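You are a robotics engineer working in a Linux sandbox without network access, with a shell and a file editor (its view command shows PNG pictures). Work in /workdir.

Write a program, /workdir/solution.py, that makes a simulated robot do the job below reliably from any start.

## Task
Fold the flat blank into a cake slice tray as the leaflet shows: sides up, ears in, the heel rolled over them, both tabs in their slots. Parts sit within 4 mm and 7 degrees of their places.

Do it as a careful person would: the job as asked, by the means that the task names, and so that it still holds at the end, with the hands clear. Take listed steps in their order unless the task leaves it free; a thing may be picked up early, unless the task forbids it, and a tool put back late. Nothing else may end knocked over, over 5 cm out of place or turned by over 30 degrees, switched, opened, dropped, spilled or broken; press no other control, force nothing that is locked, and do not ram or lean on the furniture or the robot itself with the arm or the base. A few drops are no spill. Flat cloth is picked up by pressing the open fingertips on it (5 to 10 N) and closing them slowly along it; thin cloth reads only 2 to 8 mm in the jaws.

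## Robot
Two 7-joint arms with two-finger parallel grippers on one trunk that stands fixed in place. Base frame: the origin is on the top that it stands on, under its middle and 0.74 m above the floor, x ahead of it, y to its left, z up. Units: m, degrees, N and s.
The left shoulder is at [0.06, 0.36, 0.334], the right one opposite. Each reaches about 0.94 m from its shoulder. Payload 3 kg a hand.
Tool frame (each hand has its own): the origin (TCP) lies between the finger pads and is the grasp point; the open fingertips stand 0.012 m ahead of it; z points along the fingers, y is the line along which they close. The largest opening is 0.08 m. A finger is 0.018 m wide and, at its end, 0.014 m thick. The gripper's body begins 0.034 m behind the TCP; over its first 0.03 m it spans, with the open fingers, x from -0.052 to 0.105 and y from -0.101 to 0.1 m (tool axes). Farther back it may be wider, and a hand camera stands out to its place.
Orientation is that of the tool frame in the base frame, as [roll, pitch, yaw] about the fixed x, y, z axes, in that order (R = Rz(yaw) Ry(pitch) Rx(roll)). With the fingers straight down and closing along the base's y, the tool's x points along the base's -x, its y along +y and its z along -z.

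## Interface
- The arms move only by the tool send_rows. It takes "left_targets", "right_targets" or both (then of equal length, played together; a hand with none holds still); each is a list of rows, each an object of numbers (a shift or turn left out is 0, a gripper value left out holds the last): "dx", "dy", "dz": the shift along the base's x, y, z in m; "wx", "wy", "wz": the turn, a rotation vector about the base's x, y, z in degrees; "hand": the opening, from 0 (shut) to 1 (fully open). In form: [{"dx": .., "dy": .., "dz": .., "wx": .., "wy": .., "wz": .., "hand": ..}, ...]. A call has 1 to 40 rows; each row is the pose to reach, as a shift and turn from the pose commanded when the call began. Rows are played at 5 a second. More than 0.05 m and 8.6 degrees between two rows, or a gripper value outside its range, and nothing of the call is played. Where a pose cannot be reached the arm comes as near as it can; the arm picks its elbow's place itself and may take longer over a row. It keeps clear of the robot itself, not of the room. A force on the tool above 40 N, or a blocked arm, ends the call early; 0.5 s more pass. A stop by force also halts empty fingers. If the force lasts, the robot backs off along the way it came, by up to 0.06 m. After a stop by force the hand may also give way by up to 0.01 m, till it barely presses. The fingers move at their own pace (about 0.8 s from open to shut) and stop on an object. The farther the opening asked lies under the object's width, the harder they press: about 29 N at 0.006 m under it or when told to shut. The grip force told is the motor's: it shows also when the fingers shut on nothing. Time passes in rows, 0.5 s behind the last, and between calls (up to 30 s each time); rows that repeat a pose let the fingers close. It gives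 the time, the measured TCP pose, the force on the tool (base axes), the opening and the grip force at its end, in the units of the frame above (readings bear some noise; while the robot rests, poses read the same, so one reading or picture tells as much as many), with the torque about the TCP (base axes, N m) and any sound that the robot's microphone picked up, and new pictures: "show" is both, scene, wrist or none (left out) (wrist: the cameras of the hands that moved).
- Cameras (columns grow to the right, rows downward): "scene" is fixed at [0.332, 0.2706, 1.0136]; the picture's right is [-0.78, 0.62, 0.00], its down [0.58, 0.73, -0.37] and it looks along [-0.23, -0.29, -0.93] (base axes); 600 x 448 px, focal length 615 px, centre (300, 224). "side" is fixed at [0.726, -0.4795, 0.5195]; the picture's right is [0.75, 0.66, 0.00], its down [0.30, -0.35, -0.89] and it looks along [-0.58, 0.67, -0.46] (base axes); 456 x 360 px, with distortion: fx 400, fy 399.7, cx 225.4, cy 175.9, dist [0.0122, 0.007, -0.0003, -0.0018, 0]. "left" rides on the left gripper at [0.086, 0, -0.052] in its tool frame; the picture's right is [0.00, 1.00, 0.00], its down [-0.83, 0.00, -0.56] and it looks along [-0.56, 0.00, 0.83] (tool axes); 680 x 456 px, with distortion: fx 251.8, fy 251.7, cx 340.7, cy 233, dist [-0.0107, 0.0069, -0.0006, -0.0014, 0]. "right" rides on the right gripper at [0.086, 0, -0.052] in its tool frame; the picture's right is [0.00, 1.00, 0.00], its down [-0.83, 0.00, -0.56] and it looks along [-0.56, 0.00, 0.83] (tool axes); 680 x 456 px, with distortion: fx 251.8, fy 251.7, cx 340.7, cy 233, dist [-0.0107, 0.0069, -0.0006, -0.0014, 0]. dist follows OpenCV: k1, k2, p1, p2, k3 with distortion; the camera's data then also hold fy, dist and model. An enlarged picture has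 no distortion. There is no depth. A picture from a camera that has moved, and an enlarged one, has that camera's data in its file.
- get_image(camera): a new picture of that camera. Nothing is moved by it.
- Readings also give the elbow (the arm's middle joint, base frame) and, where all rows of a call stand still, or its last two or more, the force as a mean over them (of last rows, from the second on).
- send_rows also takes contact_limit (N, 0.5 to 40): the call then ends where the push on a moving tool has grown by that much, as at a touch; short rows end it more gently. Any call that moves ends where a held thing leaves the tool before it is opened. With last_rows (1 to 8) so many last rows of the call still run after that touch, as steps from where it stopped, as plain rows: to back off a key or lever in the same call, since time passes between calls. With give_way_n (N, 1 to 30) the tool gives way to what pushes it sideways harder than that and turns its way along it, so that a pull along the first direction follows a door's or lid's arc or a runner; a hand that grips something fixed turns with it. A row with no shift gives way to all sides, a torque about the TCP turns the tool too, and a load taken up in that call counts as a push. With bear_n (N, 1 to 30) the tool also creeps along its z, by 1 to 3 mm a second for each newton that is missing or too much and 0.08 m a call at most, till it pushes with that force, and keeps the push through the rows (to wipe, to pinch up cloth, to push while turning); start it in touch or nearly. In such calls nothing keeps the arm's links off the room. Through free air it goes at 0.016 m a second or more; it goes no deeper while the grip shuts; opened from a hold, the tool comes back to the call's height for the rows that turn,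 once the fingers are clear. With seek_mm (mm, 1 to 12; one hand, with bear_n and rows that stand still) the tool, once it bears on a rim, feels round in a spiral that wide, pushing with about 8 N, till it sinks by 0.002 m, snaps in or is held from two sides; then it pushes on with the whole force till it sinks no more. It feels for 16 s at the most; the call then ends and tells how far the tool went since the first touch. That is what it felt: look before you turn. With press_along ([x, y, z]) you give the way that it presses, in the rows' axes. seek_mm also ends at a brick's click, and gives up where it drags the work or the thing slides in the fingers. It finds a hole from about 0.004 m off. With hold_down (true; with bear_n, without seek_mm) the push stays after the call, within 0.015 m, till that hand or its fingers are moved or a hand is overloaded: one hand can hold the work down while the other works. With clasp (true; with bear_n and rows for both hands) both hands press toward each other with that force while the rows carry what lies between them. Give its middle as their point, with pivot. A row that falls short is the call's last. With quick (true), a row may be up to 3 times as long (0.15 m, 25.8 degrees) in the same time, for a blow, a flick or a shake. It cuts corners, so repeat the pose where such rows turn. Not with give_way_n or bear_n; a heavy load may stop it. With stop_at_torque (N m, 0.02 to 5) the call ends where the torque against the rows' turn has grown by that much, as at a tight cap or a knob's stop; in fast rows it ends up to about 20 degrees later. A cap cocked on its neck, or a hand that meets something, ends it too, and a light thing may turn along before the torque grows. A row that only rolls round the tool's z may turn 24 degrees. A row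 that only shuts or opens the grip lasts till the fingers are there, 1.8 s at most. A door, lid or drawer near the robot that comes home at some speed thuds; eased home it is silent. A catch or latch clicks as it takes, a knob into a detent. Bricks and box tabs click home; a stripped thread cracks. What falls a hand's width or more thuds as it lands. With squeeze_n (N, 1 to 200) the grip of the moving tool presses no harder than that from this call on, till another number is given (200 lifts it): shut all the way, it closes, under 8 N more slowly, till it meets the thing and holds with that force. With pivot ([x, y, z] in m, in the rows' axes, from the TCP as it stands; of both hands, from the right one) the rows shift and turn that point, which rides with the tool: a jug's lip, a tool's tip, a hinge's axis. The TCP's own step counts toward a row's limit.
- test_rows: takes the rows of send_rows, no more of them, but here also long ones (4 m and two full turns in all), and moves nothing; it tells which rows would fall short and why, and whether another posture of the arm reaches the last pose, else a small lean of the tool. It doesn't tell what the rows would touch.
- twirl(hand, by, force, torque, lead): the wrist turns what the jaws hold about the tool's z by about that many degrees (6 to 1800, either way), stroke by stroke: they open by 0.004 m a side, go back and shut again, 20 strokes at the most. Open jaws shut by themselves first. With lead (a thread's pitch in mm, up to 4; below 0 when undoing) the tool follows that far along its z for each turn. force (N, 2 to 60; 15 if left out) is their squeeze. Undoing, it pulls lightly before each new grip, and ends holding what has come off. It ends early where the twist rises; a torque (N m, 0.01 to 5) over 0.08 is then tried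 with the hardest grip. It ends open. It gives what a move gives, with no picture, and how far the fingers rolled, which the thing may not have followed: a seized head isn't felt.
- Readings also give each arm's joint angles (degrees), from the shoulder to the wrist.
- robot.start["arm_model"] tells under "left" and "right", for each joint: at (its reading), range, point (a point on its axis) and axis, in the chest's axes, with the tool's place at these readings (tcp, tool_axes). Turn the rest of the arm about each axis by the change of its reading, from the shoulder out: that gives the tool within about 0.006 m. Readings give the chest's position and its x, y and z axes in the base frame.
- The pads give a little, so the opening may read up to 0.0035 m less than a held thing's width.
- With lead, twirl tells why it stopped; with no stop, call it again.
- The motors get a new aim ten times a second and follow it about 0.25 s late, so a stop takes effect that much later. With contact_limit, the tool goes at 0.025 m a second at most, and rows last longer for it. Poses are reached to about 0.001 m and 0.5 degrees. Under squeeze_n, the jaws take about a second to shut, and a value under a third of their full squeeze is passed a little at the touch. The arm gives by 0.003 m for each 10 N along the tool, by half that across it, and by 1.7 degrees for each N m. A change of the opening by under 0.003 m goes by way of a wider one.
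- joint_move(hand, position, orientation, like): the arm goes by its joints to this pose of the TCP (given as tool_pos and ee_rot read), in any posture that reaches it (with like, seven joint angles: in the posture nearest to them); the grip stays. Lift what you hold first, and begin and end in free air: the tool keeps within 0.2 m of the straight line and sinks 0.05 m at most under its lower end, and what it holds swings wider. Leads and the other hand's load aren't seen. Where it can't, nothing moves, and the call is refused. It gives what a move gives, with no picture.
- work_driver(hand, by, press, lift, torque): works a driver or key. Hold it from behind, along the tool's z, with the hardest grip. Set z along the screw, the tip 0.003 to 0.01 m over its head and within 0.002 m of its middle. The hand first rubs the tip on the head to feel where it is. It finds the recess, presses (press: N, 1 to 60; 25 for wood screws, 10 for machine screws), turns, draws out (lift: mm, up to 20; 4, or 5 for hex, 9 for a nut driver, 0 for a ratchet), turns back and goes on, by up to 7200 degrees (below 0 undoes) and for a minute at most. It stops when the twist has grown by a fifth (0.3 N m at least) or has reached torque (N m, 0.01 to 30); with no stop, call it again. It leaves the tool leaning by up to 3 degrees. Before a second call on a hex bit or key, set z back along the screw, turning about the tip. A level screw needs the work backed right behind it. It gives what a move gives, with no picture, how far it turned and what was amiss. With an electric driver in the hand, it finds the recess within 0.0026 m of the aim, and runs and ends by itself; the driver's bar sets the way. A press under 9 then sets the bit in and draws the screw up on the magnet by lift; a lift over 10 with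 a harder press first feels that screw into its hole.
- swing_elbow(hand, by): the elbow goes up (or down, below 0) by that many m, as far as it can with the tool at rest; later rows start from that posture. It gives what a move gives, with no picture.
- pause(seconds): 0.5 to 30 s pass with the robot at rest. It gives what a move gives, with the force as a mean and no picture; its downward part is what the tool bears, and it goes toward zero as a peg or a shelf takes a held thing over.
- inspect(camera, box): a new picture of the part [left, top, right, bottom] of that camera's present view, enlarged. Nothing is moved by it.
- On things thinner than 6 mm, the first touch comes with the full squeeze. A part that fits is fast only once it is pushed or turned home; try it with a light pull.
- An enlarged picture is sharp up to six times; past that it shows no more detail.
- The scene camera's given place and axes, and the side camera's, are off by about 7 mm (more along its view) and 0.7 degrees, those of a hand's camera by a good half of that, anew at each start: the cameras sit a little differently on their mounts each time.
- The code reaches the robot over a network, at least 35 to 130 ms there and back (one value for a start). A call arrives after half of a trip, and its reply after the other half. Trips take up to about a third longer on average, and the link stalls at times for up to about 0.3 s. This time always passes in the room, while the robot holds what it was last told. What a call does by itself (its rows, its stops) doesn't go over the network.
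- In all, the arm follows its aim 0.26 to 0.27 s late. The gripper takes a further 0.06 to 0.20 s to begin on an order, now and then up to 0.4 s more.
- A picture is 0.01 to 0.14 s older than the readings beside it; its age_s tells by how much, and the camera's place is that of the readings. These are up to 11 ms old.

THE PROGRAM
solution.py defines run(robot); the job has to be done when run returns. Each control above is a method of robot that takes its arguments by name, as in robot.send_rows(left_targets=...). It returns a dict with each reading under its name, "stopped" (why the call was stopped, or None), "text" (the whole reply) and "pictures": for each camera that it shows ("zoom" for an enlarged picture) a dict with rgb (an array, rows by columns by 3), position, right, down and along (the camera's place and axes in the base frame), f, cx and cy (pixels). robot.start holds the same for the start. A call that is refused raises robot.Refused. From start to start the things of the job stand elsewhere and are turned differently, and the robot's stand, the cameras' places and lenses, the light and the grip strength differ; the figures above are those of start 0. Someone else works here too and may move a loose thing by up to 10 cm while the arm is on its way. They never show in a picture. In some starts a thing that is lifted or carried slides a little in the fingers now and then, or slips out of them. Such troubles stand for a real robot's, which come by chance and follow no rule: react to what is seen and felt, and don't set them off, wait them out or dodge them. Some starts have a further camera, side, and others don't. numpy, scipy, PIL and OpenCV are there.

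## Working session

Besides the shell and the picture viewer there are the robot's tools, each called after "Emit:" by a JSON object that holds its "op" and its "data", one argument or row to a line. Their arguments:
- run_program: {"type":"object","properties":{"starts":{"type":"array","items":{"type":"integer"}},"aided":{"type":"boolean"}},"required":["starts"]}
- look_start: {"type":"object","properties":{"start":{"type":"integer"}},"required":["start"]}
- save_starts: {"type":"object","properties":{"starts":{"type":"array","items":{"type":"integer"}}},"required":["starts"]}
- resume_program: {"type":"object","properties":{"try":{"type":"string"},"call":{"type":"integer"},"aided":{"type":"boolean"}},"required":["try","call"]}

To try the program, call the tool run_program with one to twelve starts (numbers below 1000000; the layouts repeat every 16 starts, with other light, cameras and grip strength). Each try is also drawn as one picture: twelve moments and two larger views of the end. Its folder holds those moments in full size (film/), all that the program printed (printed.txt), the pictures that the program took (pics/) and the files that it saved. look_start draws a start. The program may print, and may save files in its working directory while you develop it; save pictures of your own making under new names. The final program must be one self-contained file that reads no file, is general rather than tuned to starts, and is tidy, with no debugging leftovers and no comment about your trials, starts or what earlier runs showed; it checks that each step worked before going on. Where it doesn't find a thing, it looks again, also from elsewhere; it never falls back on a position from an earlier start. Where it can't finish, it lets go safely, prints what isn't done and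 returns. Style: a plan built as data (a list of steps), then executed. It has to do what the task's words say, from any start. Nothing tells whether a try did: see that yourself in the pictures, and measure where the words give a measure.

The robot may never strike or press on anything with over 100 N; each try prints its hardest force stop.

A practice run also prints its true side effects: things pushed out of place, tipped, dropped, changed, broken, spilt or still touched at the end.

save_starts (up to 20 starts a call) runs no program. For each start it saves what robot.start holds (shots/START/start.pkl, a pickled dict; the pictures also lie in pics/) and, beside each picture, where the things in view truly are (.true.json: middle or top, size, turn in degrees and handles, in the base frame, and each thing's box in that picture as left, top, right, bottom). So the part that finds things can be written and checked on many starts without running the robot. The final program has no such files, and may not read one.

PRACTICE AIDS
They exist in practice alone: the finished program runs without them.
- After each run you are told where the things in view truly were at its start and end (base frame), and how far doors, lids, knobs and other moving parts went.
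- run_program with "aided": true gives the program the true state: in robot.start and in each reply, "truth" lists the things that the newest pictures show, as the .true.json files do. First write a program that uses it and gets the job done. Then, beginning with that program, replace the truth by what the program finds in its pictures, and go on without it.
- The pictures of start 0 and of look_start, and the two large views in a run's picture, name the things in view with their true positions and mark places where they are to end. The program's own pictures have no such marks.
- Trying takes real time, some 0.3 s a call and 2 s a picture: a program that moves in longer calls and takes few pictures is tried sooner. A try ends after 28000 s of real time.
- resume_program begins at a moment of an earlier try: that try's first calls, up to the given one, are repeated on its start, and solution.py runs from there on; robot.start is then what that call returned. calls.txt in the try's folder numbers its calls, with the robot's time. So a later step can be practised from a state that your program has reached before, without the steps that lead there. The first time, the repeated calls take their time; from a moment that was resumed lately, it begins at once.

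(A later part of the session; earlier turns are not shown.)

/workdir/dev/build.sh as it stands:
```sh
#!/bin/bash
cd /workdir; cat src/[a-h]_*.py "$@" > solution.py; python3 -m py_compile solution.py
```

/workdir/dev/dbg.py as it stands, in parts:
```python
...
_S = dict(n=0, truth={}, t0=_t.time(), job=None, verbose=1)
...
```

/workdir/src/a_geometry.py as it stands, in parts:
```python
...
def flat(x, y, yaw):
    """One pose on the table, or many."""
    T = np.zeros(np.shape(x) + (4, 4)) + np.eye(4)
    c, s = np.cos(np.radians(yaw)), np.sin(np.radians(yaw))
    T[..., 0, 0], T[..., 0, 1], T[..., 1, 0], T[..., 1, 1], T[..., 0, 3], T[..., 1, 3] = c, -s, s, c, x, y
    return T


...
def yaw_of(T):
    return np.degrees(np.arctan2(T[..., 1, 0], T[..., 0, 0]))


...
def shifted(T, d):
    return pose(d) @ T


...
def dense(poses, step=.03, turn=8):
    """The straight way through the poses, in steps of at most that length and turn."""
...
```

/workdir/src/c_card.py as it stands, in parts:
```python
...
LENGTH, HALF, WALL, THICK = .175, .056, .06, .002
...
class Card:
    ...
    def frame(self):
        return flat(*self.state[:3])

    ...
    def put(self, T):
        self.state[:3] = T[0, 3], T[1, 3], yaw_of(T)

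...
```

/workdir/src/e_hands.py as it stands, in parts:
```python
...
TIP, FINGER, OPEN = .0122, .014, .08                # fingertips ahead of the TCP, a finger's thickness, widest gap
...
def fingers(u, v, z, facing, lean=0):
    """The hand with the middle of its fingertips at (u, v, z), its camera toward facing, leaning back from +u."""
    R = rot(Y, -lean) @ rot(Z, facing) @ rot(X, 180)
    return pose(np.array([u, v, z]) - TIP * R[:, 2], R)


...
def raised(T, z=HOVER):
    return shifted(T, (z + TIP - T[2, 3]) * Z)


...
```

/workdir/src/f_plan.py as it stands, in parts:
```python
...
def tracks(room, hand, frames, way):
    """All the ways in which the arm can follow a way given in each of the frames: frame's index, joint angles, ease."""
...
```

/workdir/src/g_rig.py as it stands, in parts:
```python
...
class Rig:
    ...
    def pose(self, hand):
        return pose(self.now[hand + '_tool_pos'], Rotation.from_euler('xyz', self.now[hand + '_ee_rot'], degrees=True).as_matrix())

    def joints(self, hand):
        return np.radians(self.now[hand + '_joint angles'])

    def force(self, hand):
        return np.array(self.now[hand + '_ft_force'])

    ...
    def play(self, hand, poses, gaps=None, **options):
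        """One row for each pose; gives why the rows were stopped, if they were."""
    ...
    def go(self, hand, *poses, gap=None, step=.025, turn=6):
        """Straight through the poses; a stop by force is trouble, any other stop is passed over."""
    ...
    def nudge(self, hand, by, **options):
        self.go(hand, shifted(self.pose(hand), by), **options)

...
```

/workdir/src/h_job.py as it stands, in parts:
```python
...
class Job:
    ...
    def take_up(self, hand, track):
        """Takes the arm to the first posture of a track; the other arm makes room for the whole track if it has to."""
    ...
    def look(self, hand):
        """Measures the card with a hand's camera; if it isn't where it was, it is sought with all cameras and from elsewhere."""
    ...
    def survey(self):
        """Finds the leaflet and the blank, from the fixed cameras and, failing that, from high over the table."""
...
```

```bash
cd /workdir && cat dev/study.py dev/st3.py dev/m.py dev/v.py; ls; ls runs 2>/dev/null | tail; nproc
```

```text
import os
os.environ['OMP_NUM_THREADS']=os.environ['OPENBLAS_NUM_THREADS']='1'
exec(open('/workdir/src/a_geometry.py').read());exec(open('/workdir/src/b_arm.py').read())
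import pickle,time,json,sys
np.set_printoptions(precision=3,suppress=True,linewidth=200)
def start(n): return pickle.load(open(f'/workdir/shots/{n}/start.pkl','rb'))
BEHIND={0:(-.11,-.03,174,.36),8:(-.07,0.01,180,.41),10:(-.10,.05,176,.355),15:(-.065,.04,179,.36)}
REAR={2:-.155,5:-.105,14:-.12,9:-.08}
def truth(n):
    th=json.load(open(f'/workdir/shots/{n}/pics/000_scene.true.json'))['things']
    t=th[0];B=flat(*t['centre'][:2],t['yaw']+90)@pose([-.0875,0,0])
    if n in BEHIND: x,y,a,e=BEHIND[n];return B,flat(x,y,a),(-.3,e)
    t=[t for t in th if t['name']=='leaflet'][0]
    return B,flat(*t['centre'][:2],t['yaw']+90)@pose([-.0965,0,0]),(REAR.get(n,-.055),.55)
def world(n):
    S=start(n);A={h:Arm(S['arm_model'][h],np.array(S['chest position']),h) for h in HANDS};B,L,tb=truth(n)
    r=Room(A);r.leaflet=L;r.table=list(tb);return A,r,B
TIP=.0122;HA=17.3
def hand(u,v,z,facing,roll=0):
    """facing: bearing of the camera side"""
    R=rot(Z,facing)@rot(X,180+roll);return pose(np.array([u,v,z])-R[:,2]*TIP,R)
def tracks(room,h,G,keys,need=.004,lim=3):
    arm=room.arms[h];T=G[:,None]@np.array(keys)[None]
    ok=np.flatnonzero(room.clear(placed(T,HAND)).min(1)>need)
    if not len(ok): return np.zeros(0,int),np.zeros((0,len(keys),7)),np.zeros(0)
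    own,q=arm.postures(T[ok,0]);own=ok[own];Q=np.zeros((len(q),0,7));score=np.full(len(q),1.)
    for k in range(len(keys)):
        p,there=arm.solve(q,T[own,k]);m=arm.margin(p);good=there&(m>lim)&(np.abs(p-q).max(1)<1.2)
        own,q,Q,score,m=own[good],p[good],Q[good],score[good],m[good]
        c=room.clear(arm.spheres(q),h) if len(q) else np.zeros(0);good=c>need
        score=np.minimum(score,np.minimum(c,m/600))
        own,q,Q,score=own[good],q[good],np.concatenate([Q,q[:,None]],1)[good],score[good]
    return own,Q,score
def best(own,score,n):
    b=np.zeros(n);np.maximum.at(b,own,score);return b
exec(open('/workdir/dev/v.py').read())
for f in('e_hands','f_plan'):exec(open(f'/workdir/src/{f}.py').read())
for n in map(int,sys.argv[1:]):
    A,room,B=world(n);now={h:A[h].at for h in HANDS};card=Card([0,0,0]);card.put(B)
    room.table=[-.04,.12];room.note_on_table(moved(B,card.rims(.01)[0]));room.note_on_table(moved(room.leaflet,np.array([[.19,.2,0],[.19,-.2,0]])))
    print(n,B[:2,3],yaw_of(B).round())
    for name,ways,folds,spots,lam in(('sides',sides_ways,[0]*7,[s for s,w in DRAG_SPOTS if w==1],.02),('ears',ears_ways,[90,90,0,0,0,0,0],[TIP_GRIP],.015),('heel',heel_ways,[90,90,90,90,0,0,0],[TIP_GRIP],.015)):
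        t=time.time();card.folds[:]=folds;R=Roads(room,card,spots);c=R.costs(card.frame)[0]
        s=best_setup(room,card,ways,np.r_[card.frame[None],R.frames],np.r_[0,c*lam+.002],now)
        if not s: print('  ',name,'none',round(time.time()-t));continue
        w=R.route(card.frame,s.frame);L=sum(R.way_length(a,b) for a,b in zip(w,w[1:]))
        print('  ',name,f'ease {s.ease*1000:.0f} val {s.value*1000:.0f}',s.frame[:2,3],yaw_of(s.frame).round(),'tip',s.tip,s.facing,f'len {L:.2f}',*[np.degrees(q).round().astype(int).tolist() for q in s.postures.values()],round(time.time()-t),flush=True)
        card.put(s.frame);now=s.postures
#!/usr/bin/env python3
"""montage: m.py run-substring cols width idx...  (pictures of a run)"""
import sys,glob,cv2,numpy as np,os
runs=sorted(glob.glob('/workdir/runs/*'),key=os.path.getmtime)
run=runs[-1] if sys.argv[1]=='last' else [r for r in runs if os.path.basename(r).startswith(sys.argv[1])][-1]
cols=int(sys.argv[2]);W=int(sys.argv[3])
fs=sorted(glob.glob(run+'/pics/*.png'));fs=[f for f in fs if not os.path.basename(f).startswith('000')]
sel=sys.argv[4:]
if sel and sel[0]=='film': fs=sorted(glob.glob(run+'/film/*.png'));sel=sel[1:]
if sel and sel[0]=='own': fs=sorted(glob.glob(run+'/*.png')+glob.glob(run+'/*/own*.png'));fs=[f for f in fs if 'film' not in f];sel=sel[1:]
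if sel and not sel[0][0].isdigit() and sel[0][0] not in '-:': fs=[f for f in fs if sel[0] in os.path.basename(f)];sel=sel[1:]
if sel:
    o=[]
    for s in sel:
        o+=eval(f'fs[{s}]') if ':' in s else [fs[int(s)]]
    fs=o
print(run,[os.path.basename(f) for f in fs])
H=int(W*0.72);ims=[]
for f in fs:
    im=cv2.imread(f);k=min(W/im.shape[1],H/im.shape[0]);im=cv2.resize(im,None,fx=k,fy=k,interpolation=cv2.INTER_AREA if k<1 else cv2.INTER_CUBIC)
    o=np.zeros((H,W,3),np.uint8);o[:im.shape[0],:im.shape[1]]=im[:H,:W];cv2.putText(o,os.path.basename(f)[:-4],(3,14),0,0.5,(0,255,255),1);ims.append(o)
while len(ims)%cols: ims.append(np.zeros((H,W,3),np.uint8))
cv2.imwrite('/workdir/view/a.png',np.vstack([np.hstack(ims[i:i+cols]) for i in range(0,len(ims),cols)]))
exec(open('/workdir/dev/study.py').read());exec(open('/workdir/src/c_card.py').read());exec(open('/workdir/src/d_vision.py').read())
import glob
def load(f):
    f=f.replace('.png','');p=json.load(open(f+'.json'));p['rgb']=cv2.imread(f+'.png')[:,:,::-1].copy();return p
def draw(view,card,k=1):
    im=cv2.resize(view.rgb[:,:,::-1].astype(np.uint8),None,fx=k,fy=k,interpolation=cv2.INTER_CUBIC)
    panel,P,n=view.silhouette(card)
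    if len(P):
        px=view.project(moved(card.panels()[panel],P[:,None])[:,0]);off=view.edges(px,n,4)
        for p,o in zip(px,off): cv2.circle(im,tuple(np.int32((p+.5)*k*16-8)),20,(0,255,255) if abs(o)<1.5 else (0,0,255),-1,cv2.LINE_AA,4)
    return im
def sheet(ims,cols,W=640,name='a'):
    H=int(W*.7);o=[]
    for im in ims:
        k=min(W/im.shape[1],H/im.shape[0]);im=cv2.resize(im,None,fx=k,fy=k,interpolation=cv2.INTER_AREA);c=np.zeros((H,W,3),np.uint8);c[:im.shape[0],:im.shape[1]]=im[:H,:W];o.append(c)
    while len(o)%cols:o.append(o[0]*0)
    cv2.imwrite(f'/workdir/view/{name}.png',np.vstack([np.hstack(o[i:i+cols]) for i in range(0,len(o),cols)]))
__pycache__
dev
pics
runs
shots
solution.py
src
start0
view
031_start12
032_start12
033_start12
034_start12
035_start12
036_start12
037_start12
038_start12
039_start12
040_start7
2
```

```bash
cd /workdir && ls runs/038_start12 runs/038_start12/pics | head -50; cat runs/038_start12/printed.txt | cut -c1-250; cat dev/e11.py dev/e12.py dev/e13.py; cat runs/040_start7/printed.txt | grep '^R' 
```

```text
runs/038_start12:
calls.txt
film
film.png
pics
printed.txt
solution.py

runs/038_start12/pics:
160_right.json
160_right.png
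161_right.json
161_right.png
163_right.json
163_right.png
165_right.json
165_right.png
167_right.json
167_right.png
169_right.json
169_right.png
170_zoom.json
170_zoom.png
172_right.json
172_right.png
175_right.json
175_right.png
177_right.json
177_right.png
180_right.json
180_right.png
181_zoom.json
181_zoom.png
182_zoom.json
182_zoom.png
[1]  HW=89.9 IW=56.1 LE=107.0 LS=90.1 RE=107.5 RS=91.7 WT=105.9 base [0.313, 0.11, 0.001] yaw -20.0 tilt 0
[2] pinch r p [ 6.1  1.2 41.3] err [1.6 1.2 5.1] 0.7 F [-0.8  5.  16. ] gap 15.3 16.5 q [ 48  21  10 145 -14  14 -90]
[3]  HW=89.5 IW=60.9 LE=106.9 LS=90.0 RE=107.0 RS=91.8 WT=102.5 base [0.313, 0.11, 0.001] yaw -20.0 tilt 0
[4] pinch r p [ 5.6  1.3 41.3] err [2.6 1.3 7.1] 1.0 F [ 0.6  6.2 18.8] gap 13.9 27.4 q [ 48  21  10 145 -14  13 -90]
[5]  HW=89.7 IW=70.7 LE=107.0 LS=90.0 RE=107.2 RS=91.7 WT=94.9 base [0.313, 0.11, 0.001] yaw -20.0 tilt 0
[6] pinch r p [ 5.1  1.5 41.2] err [3.1 1.5 7. ] 1.4 F [-2.1  6.5 21.4] gap 12.6 44.0 q [ 48  21   9 145 -14  13 -89]
[7]  HW=89.9 IW=80.2 LE=107.0 LS=90.1 RE=107.5 RS=91.7 WT=87.7 base [0.313, 0.11, 0.001] yaw -20.0 tilt 0
[8] pinch r p [ 4.2  1.3 41.4] err [2.2 1.3 7.2] 1.4 F [-3.2  5.5 20.6] gap 11.2 43.9 q [ 48  21   9 146 -14  13 -89]
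[9]  HW=89.9 IW=87.6 LE=107.0 LS=90.1 RE=107.5 RS=91.7 WT=82.5 base [0.313, 0.11, 0.001] yaw -20.0 tilt 0
[12] open HW=89.5 IW=94.3 LE=106.9 LS=90.0 RE=107.0 RS=91.8 WT=85.0 base [0.313, 0.11, 0.001] yaw -20.0 tilt 0
[14] up HW=89.5 IW=93.8 LE=106.9 LS=90.0 RE=107.0 RS=91.8 WT=85.4 base [0.313, 0.11, 0.001] yaw -20.0 tilt 0
[16] T open HW=91.3 IW=93.6 LE=107.0 LS=83.9 RE=107.0 RS=83.9 WT=85.7 base [0.312, 0.11, 0.001] yaw -19.0 tilt 0
[19] end HW=91.3 IW=93.6 LE=107.0 LS=83.9 RE=107.0 RS=83.9 WT=85.7 base [0.312, 0.11, 0.001] yaw -19.0 tilt 0
def ear_path(k,phis,rho=.03,z=.042):
    out=[]
    for f in phis:
        t=np.radians(162.7+f);d=np.array([np.cos(t),np.sin(t)]);n=np.array([-d[1],d[0]])
        c=np.array([0,.056])+rho*d-(np.abs(n)@[.006,.008]+.002)*n
        out.append(Hp(c[0]-.047,k*c[1],z))
    return out
def run(robot):
    b=Bot(robot);H,T='right','left';A=arms(S12)
    B=blank(b,'left');G=pose([.28,.035,0],rot([0,0,1],70))
    b.go(H,shifted(b.cmd[H],[0,0,.1]))
    b.play({T:[b.cmd[T]]*6},{T:0},squeeze_n=8);b.st('grip',T,B);B=blank(b,'left')
    M=np.linalg.inv(B)@b.cmd[T]
    b.go(T,G@M,step=.015,turn=3);b.st('carried',T,G);B=blank(b,'left');print(np.linalg.inv(G)@B)
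    keys=[G@Hp(*k) for k in((-.05,0,.12),(-.075,.085,.04),(-.02,.02,.04),(-.075,-.085,.04),(-.02,-.02,.04),(-.145,0,.03),(-.145,0,0),(-.1,0,.08),(-.03,0,.09),(0,0,.065),(.003,0,.016))]
    q=choose(A[H],keys,np.radians(b.last[H+'_joint angles']))
    b.jm(H,keys[0],q);b.st('H',H,B)
    for k in(1,-1):
        P=[B@p for p in ear_path(k,np.arange(-15,166,6))]
        b.go(H,shifted(P[0],[0,0,.035]),P[0]);b.st('ear',H,B)
        b.play({H:P[:20]});b.st('ear',H,B);b.ang('','right')
        b.play({H:P[20:]});b.st('ear',H,B);b.ang('','right')
        b.play({H:P[:14:-2]});b.go(H,shifted(b.cmd[H],[0,0,.035]));b.ang('','right')
    b.zoom_at('left',B@[.03,0,0.03,1],.2)
    b.zoom_at('scene',B@[.03,0,0.03,1],.3)
def run(robot):
    b=Bot(robot);H,T='right','left'
    B=blank(b,'left')
    b.play({T:[b.cmd[T]]*10},bear_n=15,hold_down=True);b.st('press',T,B);B=blank(b,'left')
    for k in(1,-1):
        P=[B@p for p in ear_path(k,np.arange(-15,166,6))]
        b.go(H,shifted(P[0],[0,0,.035]),P[0]);b.st('ear',H,B)
        b.play({H:P[:12]});b.st('ear',None,B);b.ang('','right')
        b.play({H:P[12:21]});b.st('ear',None,B);b.ang('','right')
        b.play({H:P[21:]});b.st('ear',None,B);b.ang('','right')
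        b.play({H:P[:14:-2]});b.go(H,shifted(b.cmd[H],[0,0,.035]));b.ang('','right')
    b.zoom_at('scene',B@[.03,0,0.03,1],.3)
def jaws(f1,f2,z,v=0,**k): return Hp((f1+f2)/2,v,z,**k),f1-f2
def run(robot):
    b=Bot(robot);H,T='right','left'
    B=blank(b,'right');U=B[:3,0]
    b.play({T:[b.cmd[T]]*3},{T:.032});b.go(T,B@Tp(.156,0,.022));b.go(T,B@Tp(.166,0,.022),B@Tp(.166,0,.018));b.play({T:[b.cmd[T]]*6},{T:0},squeeze_n=10);b.go(T,B@Tp(.166,0,.0135),step=.002);b.st('grip',T,B)
    B=blank(b,'right');U=B[:3,0]
    C=lambda u,z,v=.012:B@Hp(u-.014,v,z)
    b.go(H,C(-.13,.08),C(-.13,.006),gap=0);down_to(b,H,C(-.13,.0005));b.st('down',H,B)
    kw=dict(bear_n=3,press_along=[float(x) for x in U])
    for i in range(4):
        b.play({H:[b.cmd[H]]*8},**kw);b.st('touch',H,B)
        if -np.dot(b.last[H+'_ft_force'],U)>1.5:break
    b.ang('','right')
    ts=np.radians(np.linspace(0,36,41))
    for i in range(0,40,10):
        D=b.cmd[H];t0=ts[i]
        b.play({H:[shifted(D,-U*.125*(np.cos(t)-np.cos(t0))+[0,0,.125*(np.sin(t)-np.sin(t0))]) for t in ts[i+1:i+11]]},**kw);b.st('lift',H,B);b.ang('','right')
    for w in((-.065,.085,.006),(-.04,.093,0),(-.02,.095,0),(0,.095,0),(.015,.095,0)):
        b.go(H,C(*w),step=.004);b.st('push',H,B);b.ang('','right')
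    b.zoom_at('scene',B@[.03,0,0.03,1],.3)
R N3 bear pitch 0 step 3.0 f 3>2 hand [-54.  -0.] -0 card 0.82 1 
R N3 bear pitch 0 step 3.0 f 3>-0 hand [-11. -50.] -23 card 0.37 -7 
R N3 bear pitch 0 step 3.0 f 3>3 hand [-11.  19.] 6 card 0.72 5 
R N3 bear pitch 0 step 3.0 f 3>4 hand [52.  6.] 1 card 0.38 -0 
R N3 pos pitch 0 step 3.0 f 3>4 hand [-22.   1.] 2 card 0.59 1 
R N3 pos pitch 0 step 3.0 f 2>4 hand [ -9. -50.] -22 card 0.32 -7 
R N3 pos pitch 0 step 3.0 f 3>4 hand [-10.  17.] 7 card 0.74 6 
R N3 pos pitch 0 step 3.0 f 4>2 hand [53.  4.] 1 card 0.44 -0 
R N5 pos pitch 0 step 3.0 f 6>7 hand [-25.  -1.] 1 card 0.85 2 
R N5 pos pitch 0 step 3.0 f 7>7 hand [ -4. -48.] -23 card 0.56 -11 
R N5 pos pitch 0 step 3.0 f 7>11 hand [-8. 29.] 10 card 0.92 9 
R N5 pos pitch 0 step 3.0 f 6>8 hand [57.  4.] 2 card 0.58 1 
R N5 pos pitch 0 step 8.0 f 5>0 hand [-3. -1.] -0 card 1.05 -0 STOP in row 2 (
R N5 pos pitch 0 step 8.0 f 6>4 hand [-29. -50.] -21 card 0.44 -7 
R N5 pos pitch 0 step 8.0 f 5>6 hand [-17.  23.] 8 card 0.82 7 
R N5 pos pitch 0 step 8.0 f 6>0 hand [11.  1.] 0 card 0.48 -0 STOP in row 4 (
R N5 bear pitch 15 step 3.0 f 6>3 hand [-7.  4.] 1 card 1.00 1 
R N5 bear pitch 15 step 3.0 f 7>6 hand [  0. -49.] -22 card 0.97 -20 
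R N5 bear pitch 15 step 3.0 f 8>4 hand [ 1. 48.] 20 card 0.97 19 
R N5 bear pitch 15 step 3.0 f 4>5 hand [54.  1.] 1 card 1.01 0 
R N5 pos pitch 15 step 3.0 f 6>6 hand [-55.   1.] 0 card 1.03 1 
R N5 pos pitch 15 step 3.0 f 6>4 hand [  1. -50.] -22 card 0.99 -21 
R N5 pos pitch 15 step 3.0 f 6>7 hand [ 1. 49.] 21 card 1.00 21 
R N5 pos pitch 15 step 3.0 f 6>7 hand [55.  0.] 0 card 0.99 -0 
R N5 pos pitch -15 step 3.0 f 6>6 hand [-54.  -1.] 0 card 0.71 0 
R N5 pos pitch -15 step 3.0 f 6>6 hand [-15. -56.] -22 card 0.73 -13 
R N5 pos pitch -15 step 3.0 f 5>5 hand [-10.  35.] 13 card 0.80 9 
R N5 pos pitch -15 step 3.0 f 6>8 hand [55.  7.] 5 card 0.72 2 
R N10 pos pitch 0 step 1.5 f 10>8 hand [-41.   1.] 2 card 0.92 2 
R N10 pos pitch 0 step 1.5 f 9>8 hand [ -3. -48.] -21 card 0.71 -16 
R N10 pos pitch 0 step 1.5 f 9>12 hand [-8. 34.] 16 card 1.00 15 
R N10 pos pitch 0 step 1.5 f 10>11 hand [55.  3.] 1 card 0.76 1 
R N10 pos pitch 15 step 3.0 f 10>10 hand [-41.   1.] 0 card 1.06 1 
R N10 pos pitch 15 step 3.0 f 11>9 hand [  2. -45.] -22 card 1.01 -21 
R N10 pos pitch 15 step 3.0 f 10>11 hand [-0. 48.] 21 card 1.00 20 
R N10 pos pitch 15 step 3.0 f 10>11 hand [53.  1.] 1 card 1.03 1 
```

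View /workdir/start0/pics/000_scene.png

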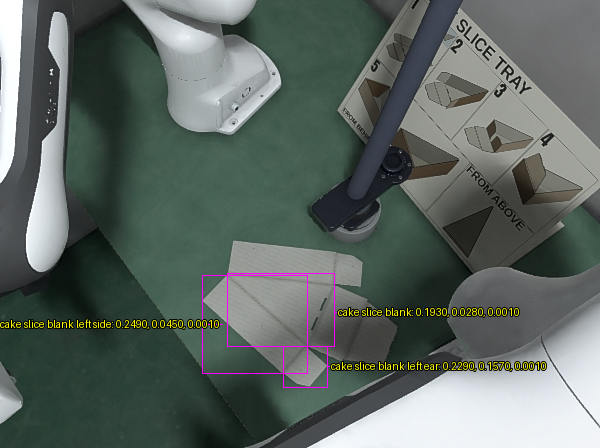

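```bash
cd /workdir && cat > dev/e21.py <<'E'
def run(robot):
    job=Job(robot);rig=job.rig;job.survey();_S['verbose']=0
    global fit;fit=_fit
    h='right'
    def spot_of(u,facing,pitch,v=0):
        return flat(u,v,facing)@fingers(.009*np.sign(pitch),0,THICK+.009*abs(np.sin(np.radians(pitch))),0,pitch)
    home=None
    def drag(goal,N,spot,step,gap=OPEN):
        B=job.card.frame;sp=B@spot
        rig.go(h,shifted(sp,.02*Z),shifted(sp,.002*Z),gap=gap)
        for i in range(10):
            m=N-rig.force(h)[2]
            if m<1:break
            rig.nudge(h,-Z*min(.002,m/4000))
        f0=rig.force(h)[2];g=np.linalg.inv(B)@rig.pose(h)
        way=dense([rig.pose(h),goal@g],step,step*500)[1:]
        st=rig.play(h,way);f1=rig.force(h)[2];M=rig.pose(h)@np.linalg.inv(g)
        job.card.put(M);rig.go(h,job.card.frame@raised(spot));job.look(h);C=job.card.frame
        d=(M-B)[:2,3];c=(C-B)[:2,3]
        return f"f {f0:.0f}>{f1:.0f} {c@d/(d@d):.2f} {yaw_of(C)-yaw_of(B):.0f}/{yaw_of(M)-yaw_of(B):.0f}"+(' STOP' if st else '')
    for u,facing,pitch,gap,step in [(-.004,0,-15,.08,.003),(-.045,0,15,.08,.003),(.03,0,15,.06,.003),(-.004,0,8,.08,.003),(-.004,0,15,.08,.005),(-.004,180,15,.08,.003),(-.004,180,-15,.08,.003),(.01,90,15,.08,.003),(.01,90,-15,.08,.003),(.07,90,15,.08,.003)]:
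        spot=spot_of(u,facing,pitch)
        for h in('right','left'):
            _,tr,e=tracks(job.room,h,job.card.frame[None],[raised(spot),spot])
            if len(tr):break
        else: print('R none',u,facing,pitch);continue
        try:
            job.take_up(h,tr[(e-.002*np.abs(tr[:,0]-rig.joints(h)).sum(1)).argmax()]);job.look(h)
            if home is None:
                home=job.card.frame.copy();a=shifted(home,[-.045,0,0]);b=shifted(home,[-.045,-.04,0])@flat(0,0,-20)
            print('R',h,u,facing,pitch,gap,step,[drag(G,8,spot,step,gap) for G in(b,home)])
        except Trouble as t: print('R trouble',t)
E
dev/build.sh dev/dbg.py dev/e21.py
```

```text
(no output)
```

Emit:
{"op": "run_program", "data": {
  "starts": [7],
  "aided": true
}}

```text
start 7: the program ran to its end; ended at 211 s after 164 calls; force stops 2, the hardest at 40 N; side effects: none; picture: runs/041_start7/film.png
truly, at the start (base frame, m): cake slice blank middle [0.293, -0.001, 0.001], turned -148.0 degrees; leaflet middle [0.514, -0.135, 0.133], turned -88.0 degrees; cake slice blank left side middle [0.347, 0.021, 0.001], turned to -0.0 degrees (shut 90.0, open 0.0); cake slice blank right side middle [0.249, -0.041, 0.001], turned to -0.0 degrees (shut 90.0, open 0.0)
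truly, at the end (base frame, m): cake slice blank middle [0.289, 0.002, 0.001], turned -154.0 degrees; cake slice blank left side middle [0.345, 0.019, 0.001], turned to 0.4 degrees (shut 90.0, open 0.0); cake slice blank right side middle [0.242, -0.032, 0.001], turned to 0.2 degrees (shut 90.0, open 0.0); cake slice blank heel wall middle [0.237, 0.108, 0.001], turned to 0.0 degrees (shut 90.0, open 0.0); cake slice blank left ear middle [0.327, 0.13, 0.002], turned to 0.7 degrees (shut 107.0, open 0.0); cake slice blank right ear middle [0.165, 0.051, 0.001], turned to 0.6 degrees (shut 107.0, open 0.0); cake slice blank wall top middle [0.223, 0.137, 0.001], turned to 0.5 degrees (shut 90.0, open 0.0); cake slice blank inner wall middle [0.21, 0.164, 0.001], turned to 0.0 degrees (shut 90.0, open 0.0); leaflet middle [0.514, -0.135, 0.133], turned -88.0 degrees
truly, parts that move: cake slice blank left side turns from 90 (shut) to 0 (open) degrees: -0 at the start, -0 to 0.4 on the way, 0.4 at the end; cake slice blank right side turns from 90 (shut) to 0 (open) degrees: -0 at the start, -0 to 0.4 on the way, 0.2 at the end; cake slice blank left ear turns from 107 (shut) to 0 (open) degrees: -0 at the start, -0 to 0.7 on the way, 0.7 at the end; cake slice blank inner wall turns from 90 (shut) to 0 (open) degrees: -0 at the start, -0 to -0 on the way, 0 at the end; cake slice blank wall top turns from 90 (shut) to 0 (open) degrees: -0 at the start, -0 to 0.5 on the way, 0.5 at the end; cake slice blank heel wall turns from 90 (shut) to 0 (open) degrees: -0 at the start, -0 to 0.7 on the way, 0 at the end; cake slice blank right ear turns from 107 (shut) to 0 (open) degrees: -0 at the start, -0 to 0.7 on the way, 0.6 at the end
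[2] leaflet [ 0.424 -0.126] 1 score 0.97
[2] find_card [  0.253   0.086 302.   ] score 0.96
[2] find_card [  0.253   0.086 302.   ] score 0.96
R right -0.004 0 -15 0.08 0.003 ['f 8>5 1.01 -18/-20', 'f 10>9 1.00 18/18']
R right -0.045 0 15 0.08 0.003 ['f 10>7 0.93 -16/-19', 'f 8>10 0.98 17/17']
  [53] send r n17 p 33.9 11.5 4.5 F -0.7 0.5 1.2 g 59.9 STOP stopped in row 6 (right hand): the force on the tool passed its limit at 40 N (the readings are from after the stop); the commanded pose is now the measured one
R right 0.03 0 15 0.06 0.003 ['f 10>5 0.69 -9/-20', 'f 9>1 0.54 2/2 STOP']
R right -0.004 0 8 0.08 0.003 ['f 7>4 0.97 -13/-13', 'f 8>10 1.02 19/19']
R right -0.004 0 15 0.08 0.005 ['f 8>6 0.99 -19/-19', 'f 10>11 1.00 19/19']
R right -0.004 180 15 0.08 0.003 ['f 9>5 0.77 -13/-19', 'f 7>10 0.93 13/13']
R trouble joint_move was refused: it found no way there; nothing moved
  [124] send r n19 p 4.5 19.0 4.5 F -0.0 -0.1 0.0 g 79.7 STOP stopped in row 5 (right hand): the force on the tool passed its limit at 40 N (the readings are from after the stop); the commanded pose is now the measured one
R right 0.01 90 15 0.08 0.003 ['f 8>8 0.90 -12/-19', 'f 10>0 1.07 3/2 STOP']
[144] find_card [  0.236   0.076 296.   ] score 0.56
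R right 0.01 90 -15 0.08 0.003 ['f 10>8 0.76 -4/-7', 'f 10>10 0.82 11/17']
R right 0.07 90 15 0.08 0.003 ['f 8>8 0.94 -11/-16', 'f 7>12 0.99 10/16']
```

```bash
cd /workdir && grep -n -i "joint_move" runs/041_start7/calls.txt | cut -c1-330; grep -n -i -B2 -A1 "refus" runs/039_start12/calls.txt | cut -c1-330
```

```text
3:3 7.8 s joint_move
4:4 9.5 s joint_move
20:20 31.0 s joint_move
38:38 52.3 s joint_move
56:56 73.0 s joint_move
72:72 92.2 s joint_move
89:89 112.4 s joint_move
90:90 114.5 s joint_move
105:105 134.5 s joint_move
106:106 136.4 s joint_move
108:108 140.0 s joint_move
109:109 142.6 s joint_move
110:110 145.2 s joint_move
127:127 165.1 s joint_move
146:146 187.2 s joint_move
```

```bash
cd /workdir && for r in 032 033 034 035; do echo "--- $r"; awk '/^def run/{p=1} /^def F1/{p=1} p' runs/${r}_start12/solution.py; done; for r in 034 035 037; do echo "--- $r"; cut -c1-150 runs/${r}_start12/printed.txt; done
```

```text
--- 032
def run(robot):
    b=Bot(robot);H,T='right','left'
    B=blank(b,'right')
    C=lambda u,z,v=.012:B@Hp(u-.014,v,z)
    b.go(H,C(-.092,.045),step=.003);b.st('push',H,B);b.ang('','right')
    T0=b.meas(T)
    b.play({T:[T0]*4},{T:.042});b.st('open',T,B);b.ang('','right')
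    b.go(T,shifted(T0,[0,0,-.005]),step=.002);b.st('down',T,B);b.ang('','right')
    for t in (36,45,55,65,75,90,100):
        b.go(H,C(-.097*np.cos(np.radians(t)),.097*np.sin(np.radians(t)),.012*max(0,1-t/75)),step=.004);b.st('push',H,B);b.ang('','right')
    b.zoom_at('scene',B@[.03,0,0.03,1],.3)
--- 033
def run(robot):
    b=Bot(robot);H,T='right','left'
    B=blank(b,'right');U=B[:3,0]
    C=lambda u,z,v=.012:B@Hp(u-.014,v,z)
    swing(b,H,U,.065,0,25,4.5);b.st('lift',H,B);b.ang('','right')
    swing(b,H,U,.065,25,54,4.5,24);b.st('lift',H,B);b.ang('','right')
    b.go(H,shifted(b.cmd[H],-U*.012+[0,0,.004]),C(-.128,.04),C(-.128,.009),step=.01);b.ang('rest','right')
    T0=b.meas(T)
    b.play({T:[b.cmd[T]]*4},{T:.044});b.st('open',T,B);b.ang('','right')
    touch(b,H,U,3);b.st('touch',H,B);b.ang('','right')
    for w in ((-.114,.021),(-.105,.036),(-.083,.058),(-.065,.073,.008),(-.049,.084,.004),(-.025,.094,0),(0,.097,0),(.017,.095,0)):
        b.go(H,C(*w),step=.003);b.st('push',H,B);b.ang('','right')
    b.zoom_at('scene',B@[.03,0,0.03,1],.3)
--- 034
def run(robot):
    b=Bot(robot);H,T='right','left'
    press(b,T,15);b.st('press',T)
    B=blank(b,'right');U=B[:3,0]
    C=lambda u,z,v=.012:B@Hp(u-.014,v,z)
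    b.go(H,C(-.128,.007))
    touch(b,H,U,3);b.st('touch',H,B);b.ang('','right')
    for w in ((-.114,.019),(-.104,.034),(-.092,.046),(-.081,.055),(-.065,.070,.008),(-.049,.081,.004),(-.025,.092,0),(0,.095,0),(.017,.093,0)):
        b.go(H,C(*w),step=.003);b.upd(robot.pause(seconds=1));b.st('push',H,B);b.ang('','right')
    b.zoom_at('scene',B@[.03,0,0.03,1],.3)
--- 035
def F1(B,u,z,v=0,gap=0,roll=0):
    R=Hp(0,0,0,roll=-roll);c=R[:3,:3]@[0,-(gap/2+.014),TIP]
    return B@pose(np.array([u,v,z])-c,R[:3,:3])
def run(robot):
    b=Bot(robot);H,T='right','left'
    B=blank(b,'right');U=B[:3,0]
    def mv(*W,step=.003):
        nonlocal w0
        P=[];G=[]
        for w in W:
            w=np.array(w,float);n=int(max(1,np.ceil(max(np.abs(w-w0)/[step,step,step,.008,3]))))
            for i in range(1,n+1):
                x=w0+(w-w0)*i/n;P.append(F1(B,*x));G.append(x[3])
            w0=w
        b.play({H:P},{H:G});b.st('push',H,B);b.ang('','right')
    w0=np.array([-.104,.034,.012,0,0])
    pol=lambda t,r=.084:(-r*np.cos(np.radians(t)),r*np.sin(np.radians(t)))
    mv((-.092,.044,.012,0,0),(-.078,.048,.008,0,0),(-.066,.051,.004,0,0))
    mv((*pol(48),0,0,0),(*pol(60),0,0,0))
    mv((*pol(75),0,.02,4),(*pol(90),0,.045,9))
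    mv((*pol(105),0,.06,15))
    mv((*pol(113),0,.06,15))
    b.play({T:[b.cmd[T]]*10},{T:list(np.linspace(.04,0,10))},bear_n=8,squeeze_n=20);b.st('close',T,B);b.ang('','right')
    press(b,T,12);b.st('press',T,B);b.ang('','right')
    b.zoom_at('scene',B@[.03,0,0.03,1],.3)
    mv((.043,.069,0,.045,15))
    mv((.044,.058,0,.038,15))
    mv((.040,.046,0,.031,10))
    mv((.034,.036,0,.024,5))
    mv((.028,.028,0,.017,0))
    b.zoom_at('scene',B@[.03,0,0.03,1],.3)
--- 034
[2] press l p [337.7 186.8  21. ] err [-0.9 -0.8 -1.2] 0.3 F [-1.1  3.9 16.1] gap 44.3 0.8 q [ 28  17  -2 165 -23  -2 -61]
[3]  HW=-0.1 IW=6.5 LE=91.4 LS=64.3 RS=65.4 WT=11.6 base [0.308, 0.108, 0.001] yaw -21.0 tilt 0
[5] touch r p [-135.4   12.    19.9] err [0. 0. 0.] 0.0 F [-2.8 -0.5  0. ] gap 0.0 33.8 q [ 58  16  -6 167 -26  -4 -80]
[6]  HW=-0.1 IW=6.6 LE=91.4 LS=64.2 RS=65.4 WT=11.7 base [0.308, 0.108, 0.001] yaw -22.0 tilt 0
[8] push r p [-129.4   12.5   31.3] err [-1.4  0.5  0.1] 0.2 F [-7.2 -1.   2.7] gap 0.0 33.9 q [ 52  13   0 167 -26  -1 -81]
[9]  HW=-0.2 IW=12.2 LE=91.4 LS=64.2 RS=65.4 WT=17.8 base [0.308, 0.109, 0.001] yaw -22.0 tilt 0
[11] push r p [-118.6   11.7   46.5] err [-0.6 -0.3  0.3] 0.2 F [-3.7  0.4  2. ] gap 0.0 34.2 q [ 45  10   9 167 -22   4 -84]
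[12]  HW=-0.1 IW=18.3 LE=91.3 LS=64.1 RE=90.7 RS=65.4 WT=28.3 base [0.309, 0.109, 0.001] yaw -21.0 tilt 0
[14] push r p [-104.7   11.9   58. ] err [ 1.3 -0.1 -0.2] 0.2 F [-1.1 -0.4  1.1] gap 0.0 33.9 q [ 40   8  16 166 -17   7 -87]
[15]  HW=0.8 IW=22.3 LE=91.3 LS=64.1 RE=90.7 RS=65.4 WT=39.5 base [0.308, 0.108, 0.001] yaw -22.0 tilt 0
[17] push r p [-94.6  11.5  67.4] err [ 0.4 -0.5  0.2] 0.2 F [-1.5  0.3 -0.4] gap 0.0 34.2 q [ 38   6  19 164 -12  10 -90]
[18]  HW=5.0 IW=22.2 LE=91.3 LS=64.0 RE=90.7 RS=65.4 WT=45.4 base [0.309, 0.108, 0.001] yaw -21.0 tilt 0
[20] push r p [-78.3   8.2  81. ] err [ 0.7  0.2 -1.2] 0.2 F [-0.1  0.2  0. ] gap 0.0 34.5 q [ 36   5  22 162  -8  13 -94]
[21]  HW=13.8 IW=21.2 LE=91.3 LS=63.6 RE=90.7 RS=65.8 WT=51.2 base [0.31, 0.107, 0.001] yaw -21.0 tilt 0
[23] push r p [-61.7   4.7  92.8] err [ 1.3  0.7 -0.4] 0.2 F [-1.   1.   0.4] gap 0.0 33.8 q [ 36   4  23 159  -5  17 -96]
[24]  HW=24.2 IW=20.0 LE=91.3 LS=62.7 RE=90.7 RS=66.6 base [0.311, 0.107, 0.001] yaw -20.0 tilt 1
[26] push r p [-37.3   0.1 103.5] err [ 1.7  0.1 -0.7] 0.2 F [-1.1 -0.4  0.2] gap 0.0 34.1 q [ 36   5  23 155  -5  20 -96]
[27]  HW=36.8 IW=19.5 LE=91.3 LS=62.3 RE=90.7 RS=66.8 WT=60.0 base [0.311, 0.107, 0.001] yaw -20.0 tilt 1
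[29] push r p [-13.9   0.1 107.1] err [ 0.1  0.1 -0.1] 0.2 F [-1.3  1.1  0.2] gap 0.0 34.2 q [ 36   7  23 151  -7  22 -94]
[30]  HW=51.3 IW=19.0 LE=91.3 LS=62.7 RE=90.7 RS=66.4 WT=60.3 base [0.311, 0.107, 0.001] yaw -20.0 tilt 1
[32] push r p [  3.2   0.1 104.9] err [ 0.2  0.1 -0.3] 0.2 F [-2.1  0.7  0.9] gap 0.0 34.2 q [ 37  10  22 148  -9  23 -92]
[33]  HW=60.2 IW=19.1 LE=91.3 LS=63.1 RE=90.7 RS=66.0 WT=62.5 base [0.31, 0.107, 0.001] yaw -21.0 tilt 0
--- 035
[1]  HW=-0.1 IW=18.3 LE=91.3 LS=64.1 RE=90.7 RS=65.4 WT=28.3 base [0.309, 0.109, 0.001] yaw -21.0 tilt 0
[2] push r p [-78.4   4.7  63.1] err [ 1.6  0.7 -0.1] 0.4 F [-1.6  1.9  0.7] gap 0.0 34.1 q [ 39   9  17 161 -15  11 -89]
[3]  HW=2.3 IW=23.3 LE=91.3 LS=63.8 RE=90.7 RS=65.6 WT=62.9 base [0.31, 0.108, 0.001] yaw -21.0 tilt 0
[4] push r p [-54.8   0.7  83.8] err [ 1.2  0.7 -1.1] 0.4 F [-1.1  0.6  0.1] gap 0.0 34.7 q [ 37   7  21 157  -9  16 -93]
[5]  HW=22.9 IW=20.6 LE=91.3 LS=63.1 RE=90.7 RS=66.2 WT=66.8 base [0.31, 0.107, 0.001] yaw -21.0 tilt 0
[6] push r p [-36.9   0.9  89.9] err [ 1.1  0.9 -0.4] 0.4 F [-0.9 -0.7  0.1] gap 44.9 0.0 q [ 37   8  20 159 -10   5 -93]
[7]  HW=48.1 IW=19.4 LE=91.3 LS=63.6 RE=90.7 RS=65.6 WT=73.3 base [0.31, 0.108, 0.001] yaw -21.0 tilt 0
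[8] push r p [-23.1   0.8  81. ] err [ 0.8  0.8 -0.5] 0.3 F [-0.3  1.   0.5] gap 62.4 0.1 q [ 46  12  10 159 -15  -6 -89]
[9]  HW=58.9 IW=18.8 LE=91.3 LS=63.6 RE=90.7 RS=65.6 WT=77.1 base [0.31, 0.107, 0.001] yaw -21.0 tilt 0
[10] push r p [-11.6   0.7  78.1] err [1.2 0.7 0.4] 0.4 F [-0.3  0.7  1. ] gap 60.5 0.0 q [ 47  14   9 157 -15  -5 -89]
[11]  HW=66.7 IW=18.9 LE=92.5 LS=63.6 RE=93.6 RS=65.6 WT=76.2 base [0.31, 0.107, 0.001] yaw -21.0 tilt 0
[12] close l p [170.2   0.7  23.6] err [0. 0. 0.] 0.0 F [ 0.9 -2.4  2.8] gap 33.2 19.2 q [ 29  16  -3 165 -23  -2 -60]
[13]  HW=65.8 IW=18.9 LE=95.4 LS=69.8 RE=96.7 RS=72.1 WT=77.3 base [0.31, 0.108, 0.001] yaw -20.0 tilt 0
[14] press l p [170.1   0.5  23.3] err [-0.2 -0.2  2. ] 0.1 F [ 3.   2.5 21.3] gap 33.2 19.1 q [ 29  16  -3 165 -23  -2 -60]
[15]  HW=66.0 IW=18.9 LE=95.5 LS=69.9 RE=96.8 RS=72.1 WT=77.1 base [0.31, 0.108, 0.001] yaw -20.0 tilt 0
[18] push r p [ 5.4  0.5 76.6] err [0.8 0.5 5.3] 0.3 F [-5.6  2.7 18.1] gap 45.4 0.5 q [ 48  16   8 154 -14  -4 -89]
[19]  HW=76.8 IW=18.0 LE=103.6 LS=70.2 RE=102.1 RS=72.5 WT=74.0 base [0.31, 0.109, 0.001] yaw -20.0 tilt 0
   ! 20 stopped in row 4 (right hand): the force on the tool passed its limit at 44 N (the readings are from after the stop); the commanded pose is no
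[20] push r p [13.   0.7 77.6] err [0. 0. 0.] 0.0 F [-1.2  0.1  5.5] gap 39.4 0.2 q [ 47  16  10 153 -15  -3 -89]
[21]  HW=87.3 IW=20.0 LE=106.8 LS=71.6 RE=105.5 RS=73.3 WT=62.1 base [0.31, 0.109, 0.001] yaw -20.0 tilt 0
   ! 22 stopped in row 3 (right hand): the force on the tool passed its limit at 49 N (the readings are from after the stop); the commanded pose is no
[22] push r p [14.1  1.2 77.1] err [0. 0. 0.] 0.0 F [-0.1  0.5  5.7] gap 36.7 1.1 q [ 47  16  10 153 -15  -3 -88]
[23]  HW=89.8 IW=20.5 LE=109.5 LS=71.7 RE=108.5 RS=73.4 WT=59.2 base [0.31, 0.109, 0.001] yaw -20.0 tilt 0
   ! 24 stopped in row 3 (right hand): the force on the tool passed its limit at 44 N (the readings are from after the stop); the commanded pose is no
[24] push r p [16.9  0.3 67.9] err [0. 0. 0.] 0.0 F [ 0.8 -0.3  6.8] gap 26.7 5.0 q [ 48  18   9 150 -15   1 -88]
[25]  HW=97.8 IW=78.6 LE=120.3 LS=72.4 RE=118.8 RS=74.3 WT=20.8 base [0.31, 0.109, 0.001] yaw -20.0 tilt 0
   ! 26 stopped in row 2 (right hand): the force on the tool passed its limit at 46 N (the readings are from after the stop); the commanded pose is no
[26] push r p [18.1  0.5 67.9] err [0. 0. 0.] 0.0 F [-2.8 -0.8  6.3] gap 23.4 17.2 q [ 47  18  11 148 -14   6 -88]
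[27]  HW=98.8 IW=92.5 LE=120.2 LS=72.9 RE=122.6 RS=74.2 WT=10.0 base [0.31, 0.11, 0.001] yaw -20.0 tilt 0
--- 037
[1]  HW=66.7 IW=18.9 LE=92.5 LS=63.6 RE=93.6 RS=65.6 WT=76.2 base [0.31, 0.107, 0.001] yaw -21.0 tilt 0
   ! 2 stopped in row 1 (left hand): the held thing left the tool; the commanded pose is now the measured one []
[3] up l p [172.6   1.7  33.6] err [ 1.   0.3 -0.5] 0.3 F [-0.1  0.5 -0.2] gap 44.1 0.2 q [ 25  14   0 166 -23   0 -62]
[4]  HW=68.1 IW=19.0 LE=94.6 LS=63.1 RE=95.1 RS=67.1 WT=76.1 base [0.311, 0.109, 0.005] yaw -21.0 tilt 2
[5] close l p [172.4   1.7  33.1] err [ 0.7  0.3 -1. ] 0.2 F [-0.4  0.2  0.4] gap 14.7 11.4 q [ 25  14   0 166 -23   0 -61]
[6]  HW=63.5 IW=18.7 LE=105.5 LS=89.8 RE=106.4 RS=92.0 WT=78.0 base [0.312, 0.112, 0.002] yaw -20.0 tilt 1
[9] press l p [171.7   1.6  30.6] err [0.1 0.1 2.8] 0.4 F [ 0.7  2.2 11.1] gap 14.7 11.8 q [ 26  14   0 166 -23  -1 -61]
[10]  HW=63.5 IW=18.7 LE=105.5 LS=89.8 RE=106.4 RS=92.0 WT=77.7 base [0.311, 0.111, 0.001] yaw -20.0 tilt 0
[13] push r p [ 1.9 -1.  75. ] err [-0.3 -1.   0.3] 0.3 F [-0.6 -0.7  1. ] gap 50.1 0.7 q [ 46  16  10 154 -15  -5 -90]
[14]  HW=72.4 IW=18.2 LE=106.0 LS=89.8 RE=106.6 RS=92.0 WT=78.6 base [0.313, 0.11, 0.001] yaw -20.0 tilt 0
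[15] push r p [11.4 -0.3 72.8] err [-0.  -0.3  0.4] 0.3 F [-1.1  1.  -0.5] gap 37.4 0.3 q [ 47  17   9 153 -15  -4 -89]
[16]  HW=87.7 IW=16.2 LE=106.8 LS=89.8 RE=107.0 RS=92.0 WT=71.8 base [0.313, 0.11, 0.001] yaw -20.0 tilt 0
[17] push r p [10.9 -0.5 62.4] err [-0.  -0.5  0.6] 0.2 F [ 0.2 -0.7  1.1] gap 34.3 0.3 q [ 49  19   7 152 -15  -6 -89]
[18]  HW=89.3 IW=18.3 LE=106.9 LS=89.9 RE=107.0 RS=91.9 WT=87.3 base [0.313, 0.11, 0.001] yaw -20.0 tilt 0
[19] push r p [10.  -0.4 53.9] err [ 0.2 -0.4  0.8] 0.1 F [0.2 0.2 1.2] gap 29.0 1.0 q [ 49  20   8 150 -15   1 -89]
[20]  HW=89.3 IW=23.5 LE=106.9 LS=89.9 RE=107.0 RS=91.9 WT=103.2 base [0.313, 0.11, 0.001] yaw -20.0 tilt 0
[21] push r p [ 8.1 -0.  46.2] err [ 0.6 -0.   0.3] 0.4 F [1.3 0.4 1.5] gap 22.4 0.9 q [ 49  21   8 147 -15   7 -89]
[22]  HW=90.0 IW=42.1 LE=107.0 LS=90.1 RE=107.5 RS=91.7 WT=106.2 base [0.313, 0.11, 0.001] yaw -20.0 tilt 0
[23] push r p [ 6.5 -0.4 41.6] err [ 0.5 -0.4  1.4] 0.2 F [-0.2  0.5  2.6] gap 16.2 2.6 q [ 48  21   9 144 -14  15 -89]
[24]  HW=89.9 IW=56.1 LE=107.0 LS=90.1 RE=107.5 RS=91.7 WT=105.9 base [0.313, 0.11, 0.001] yaw -20.0 tilt 0
```

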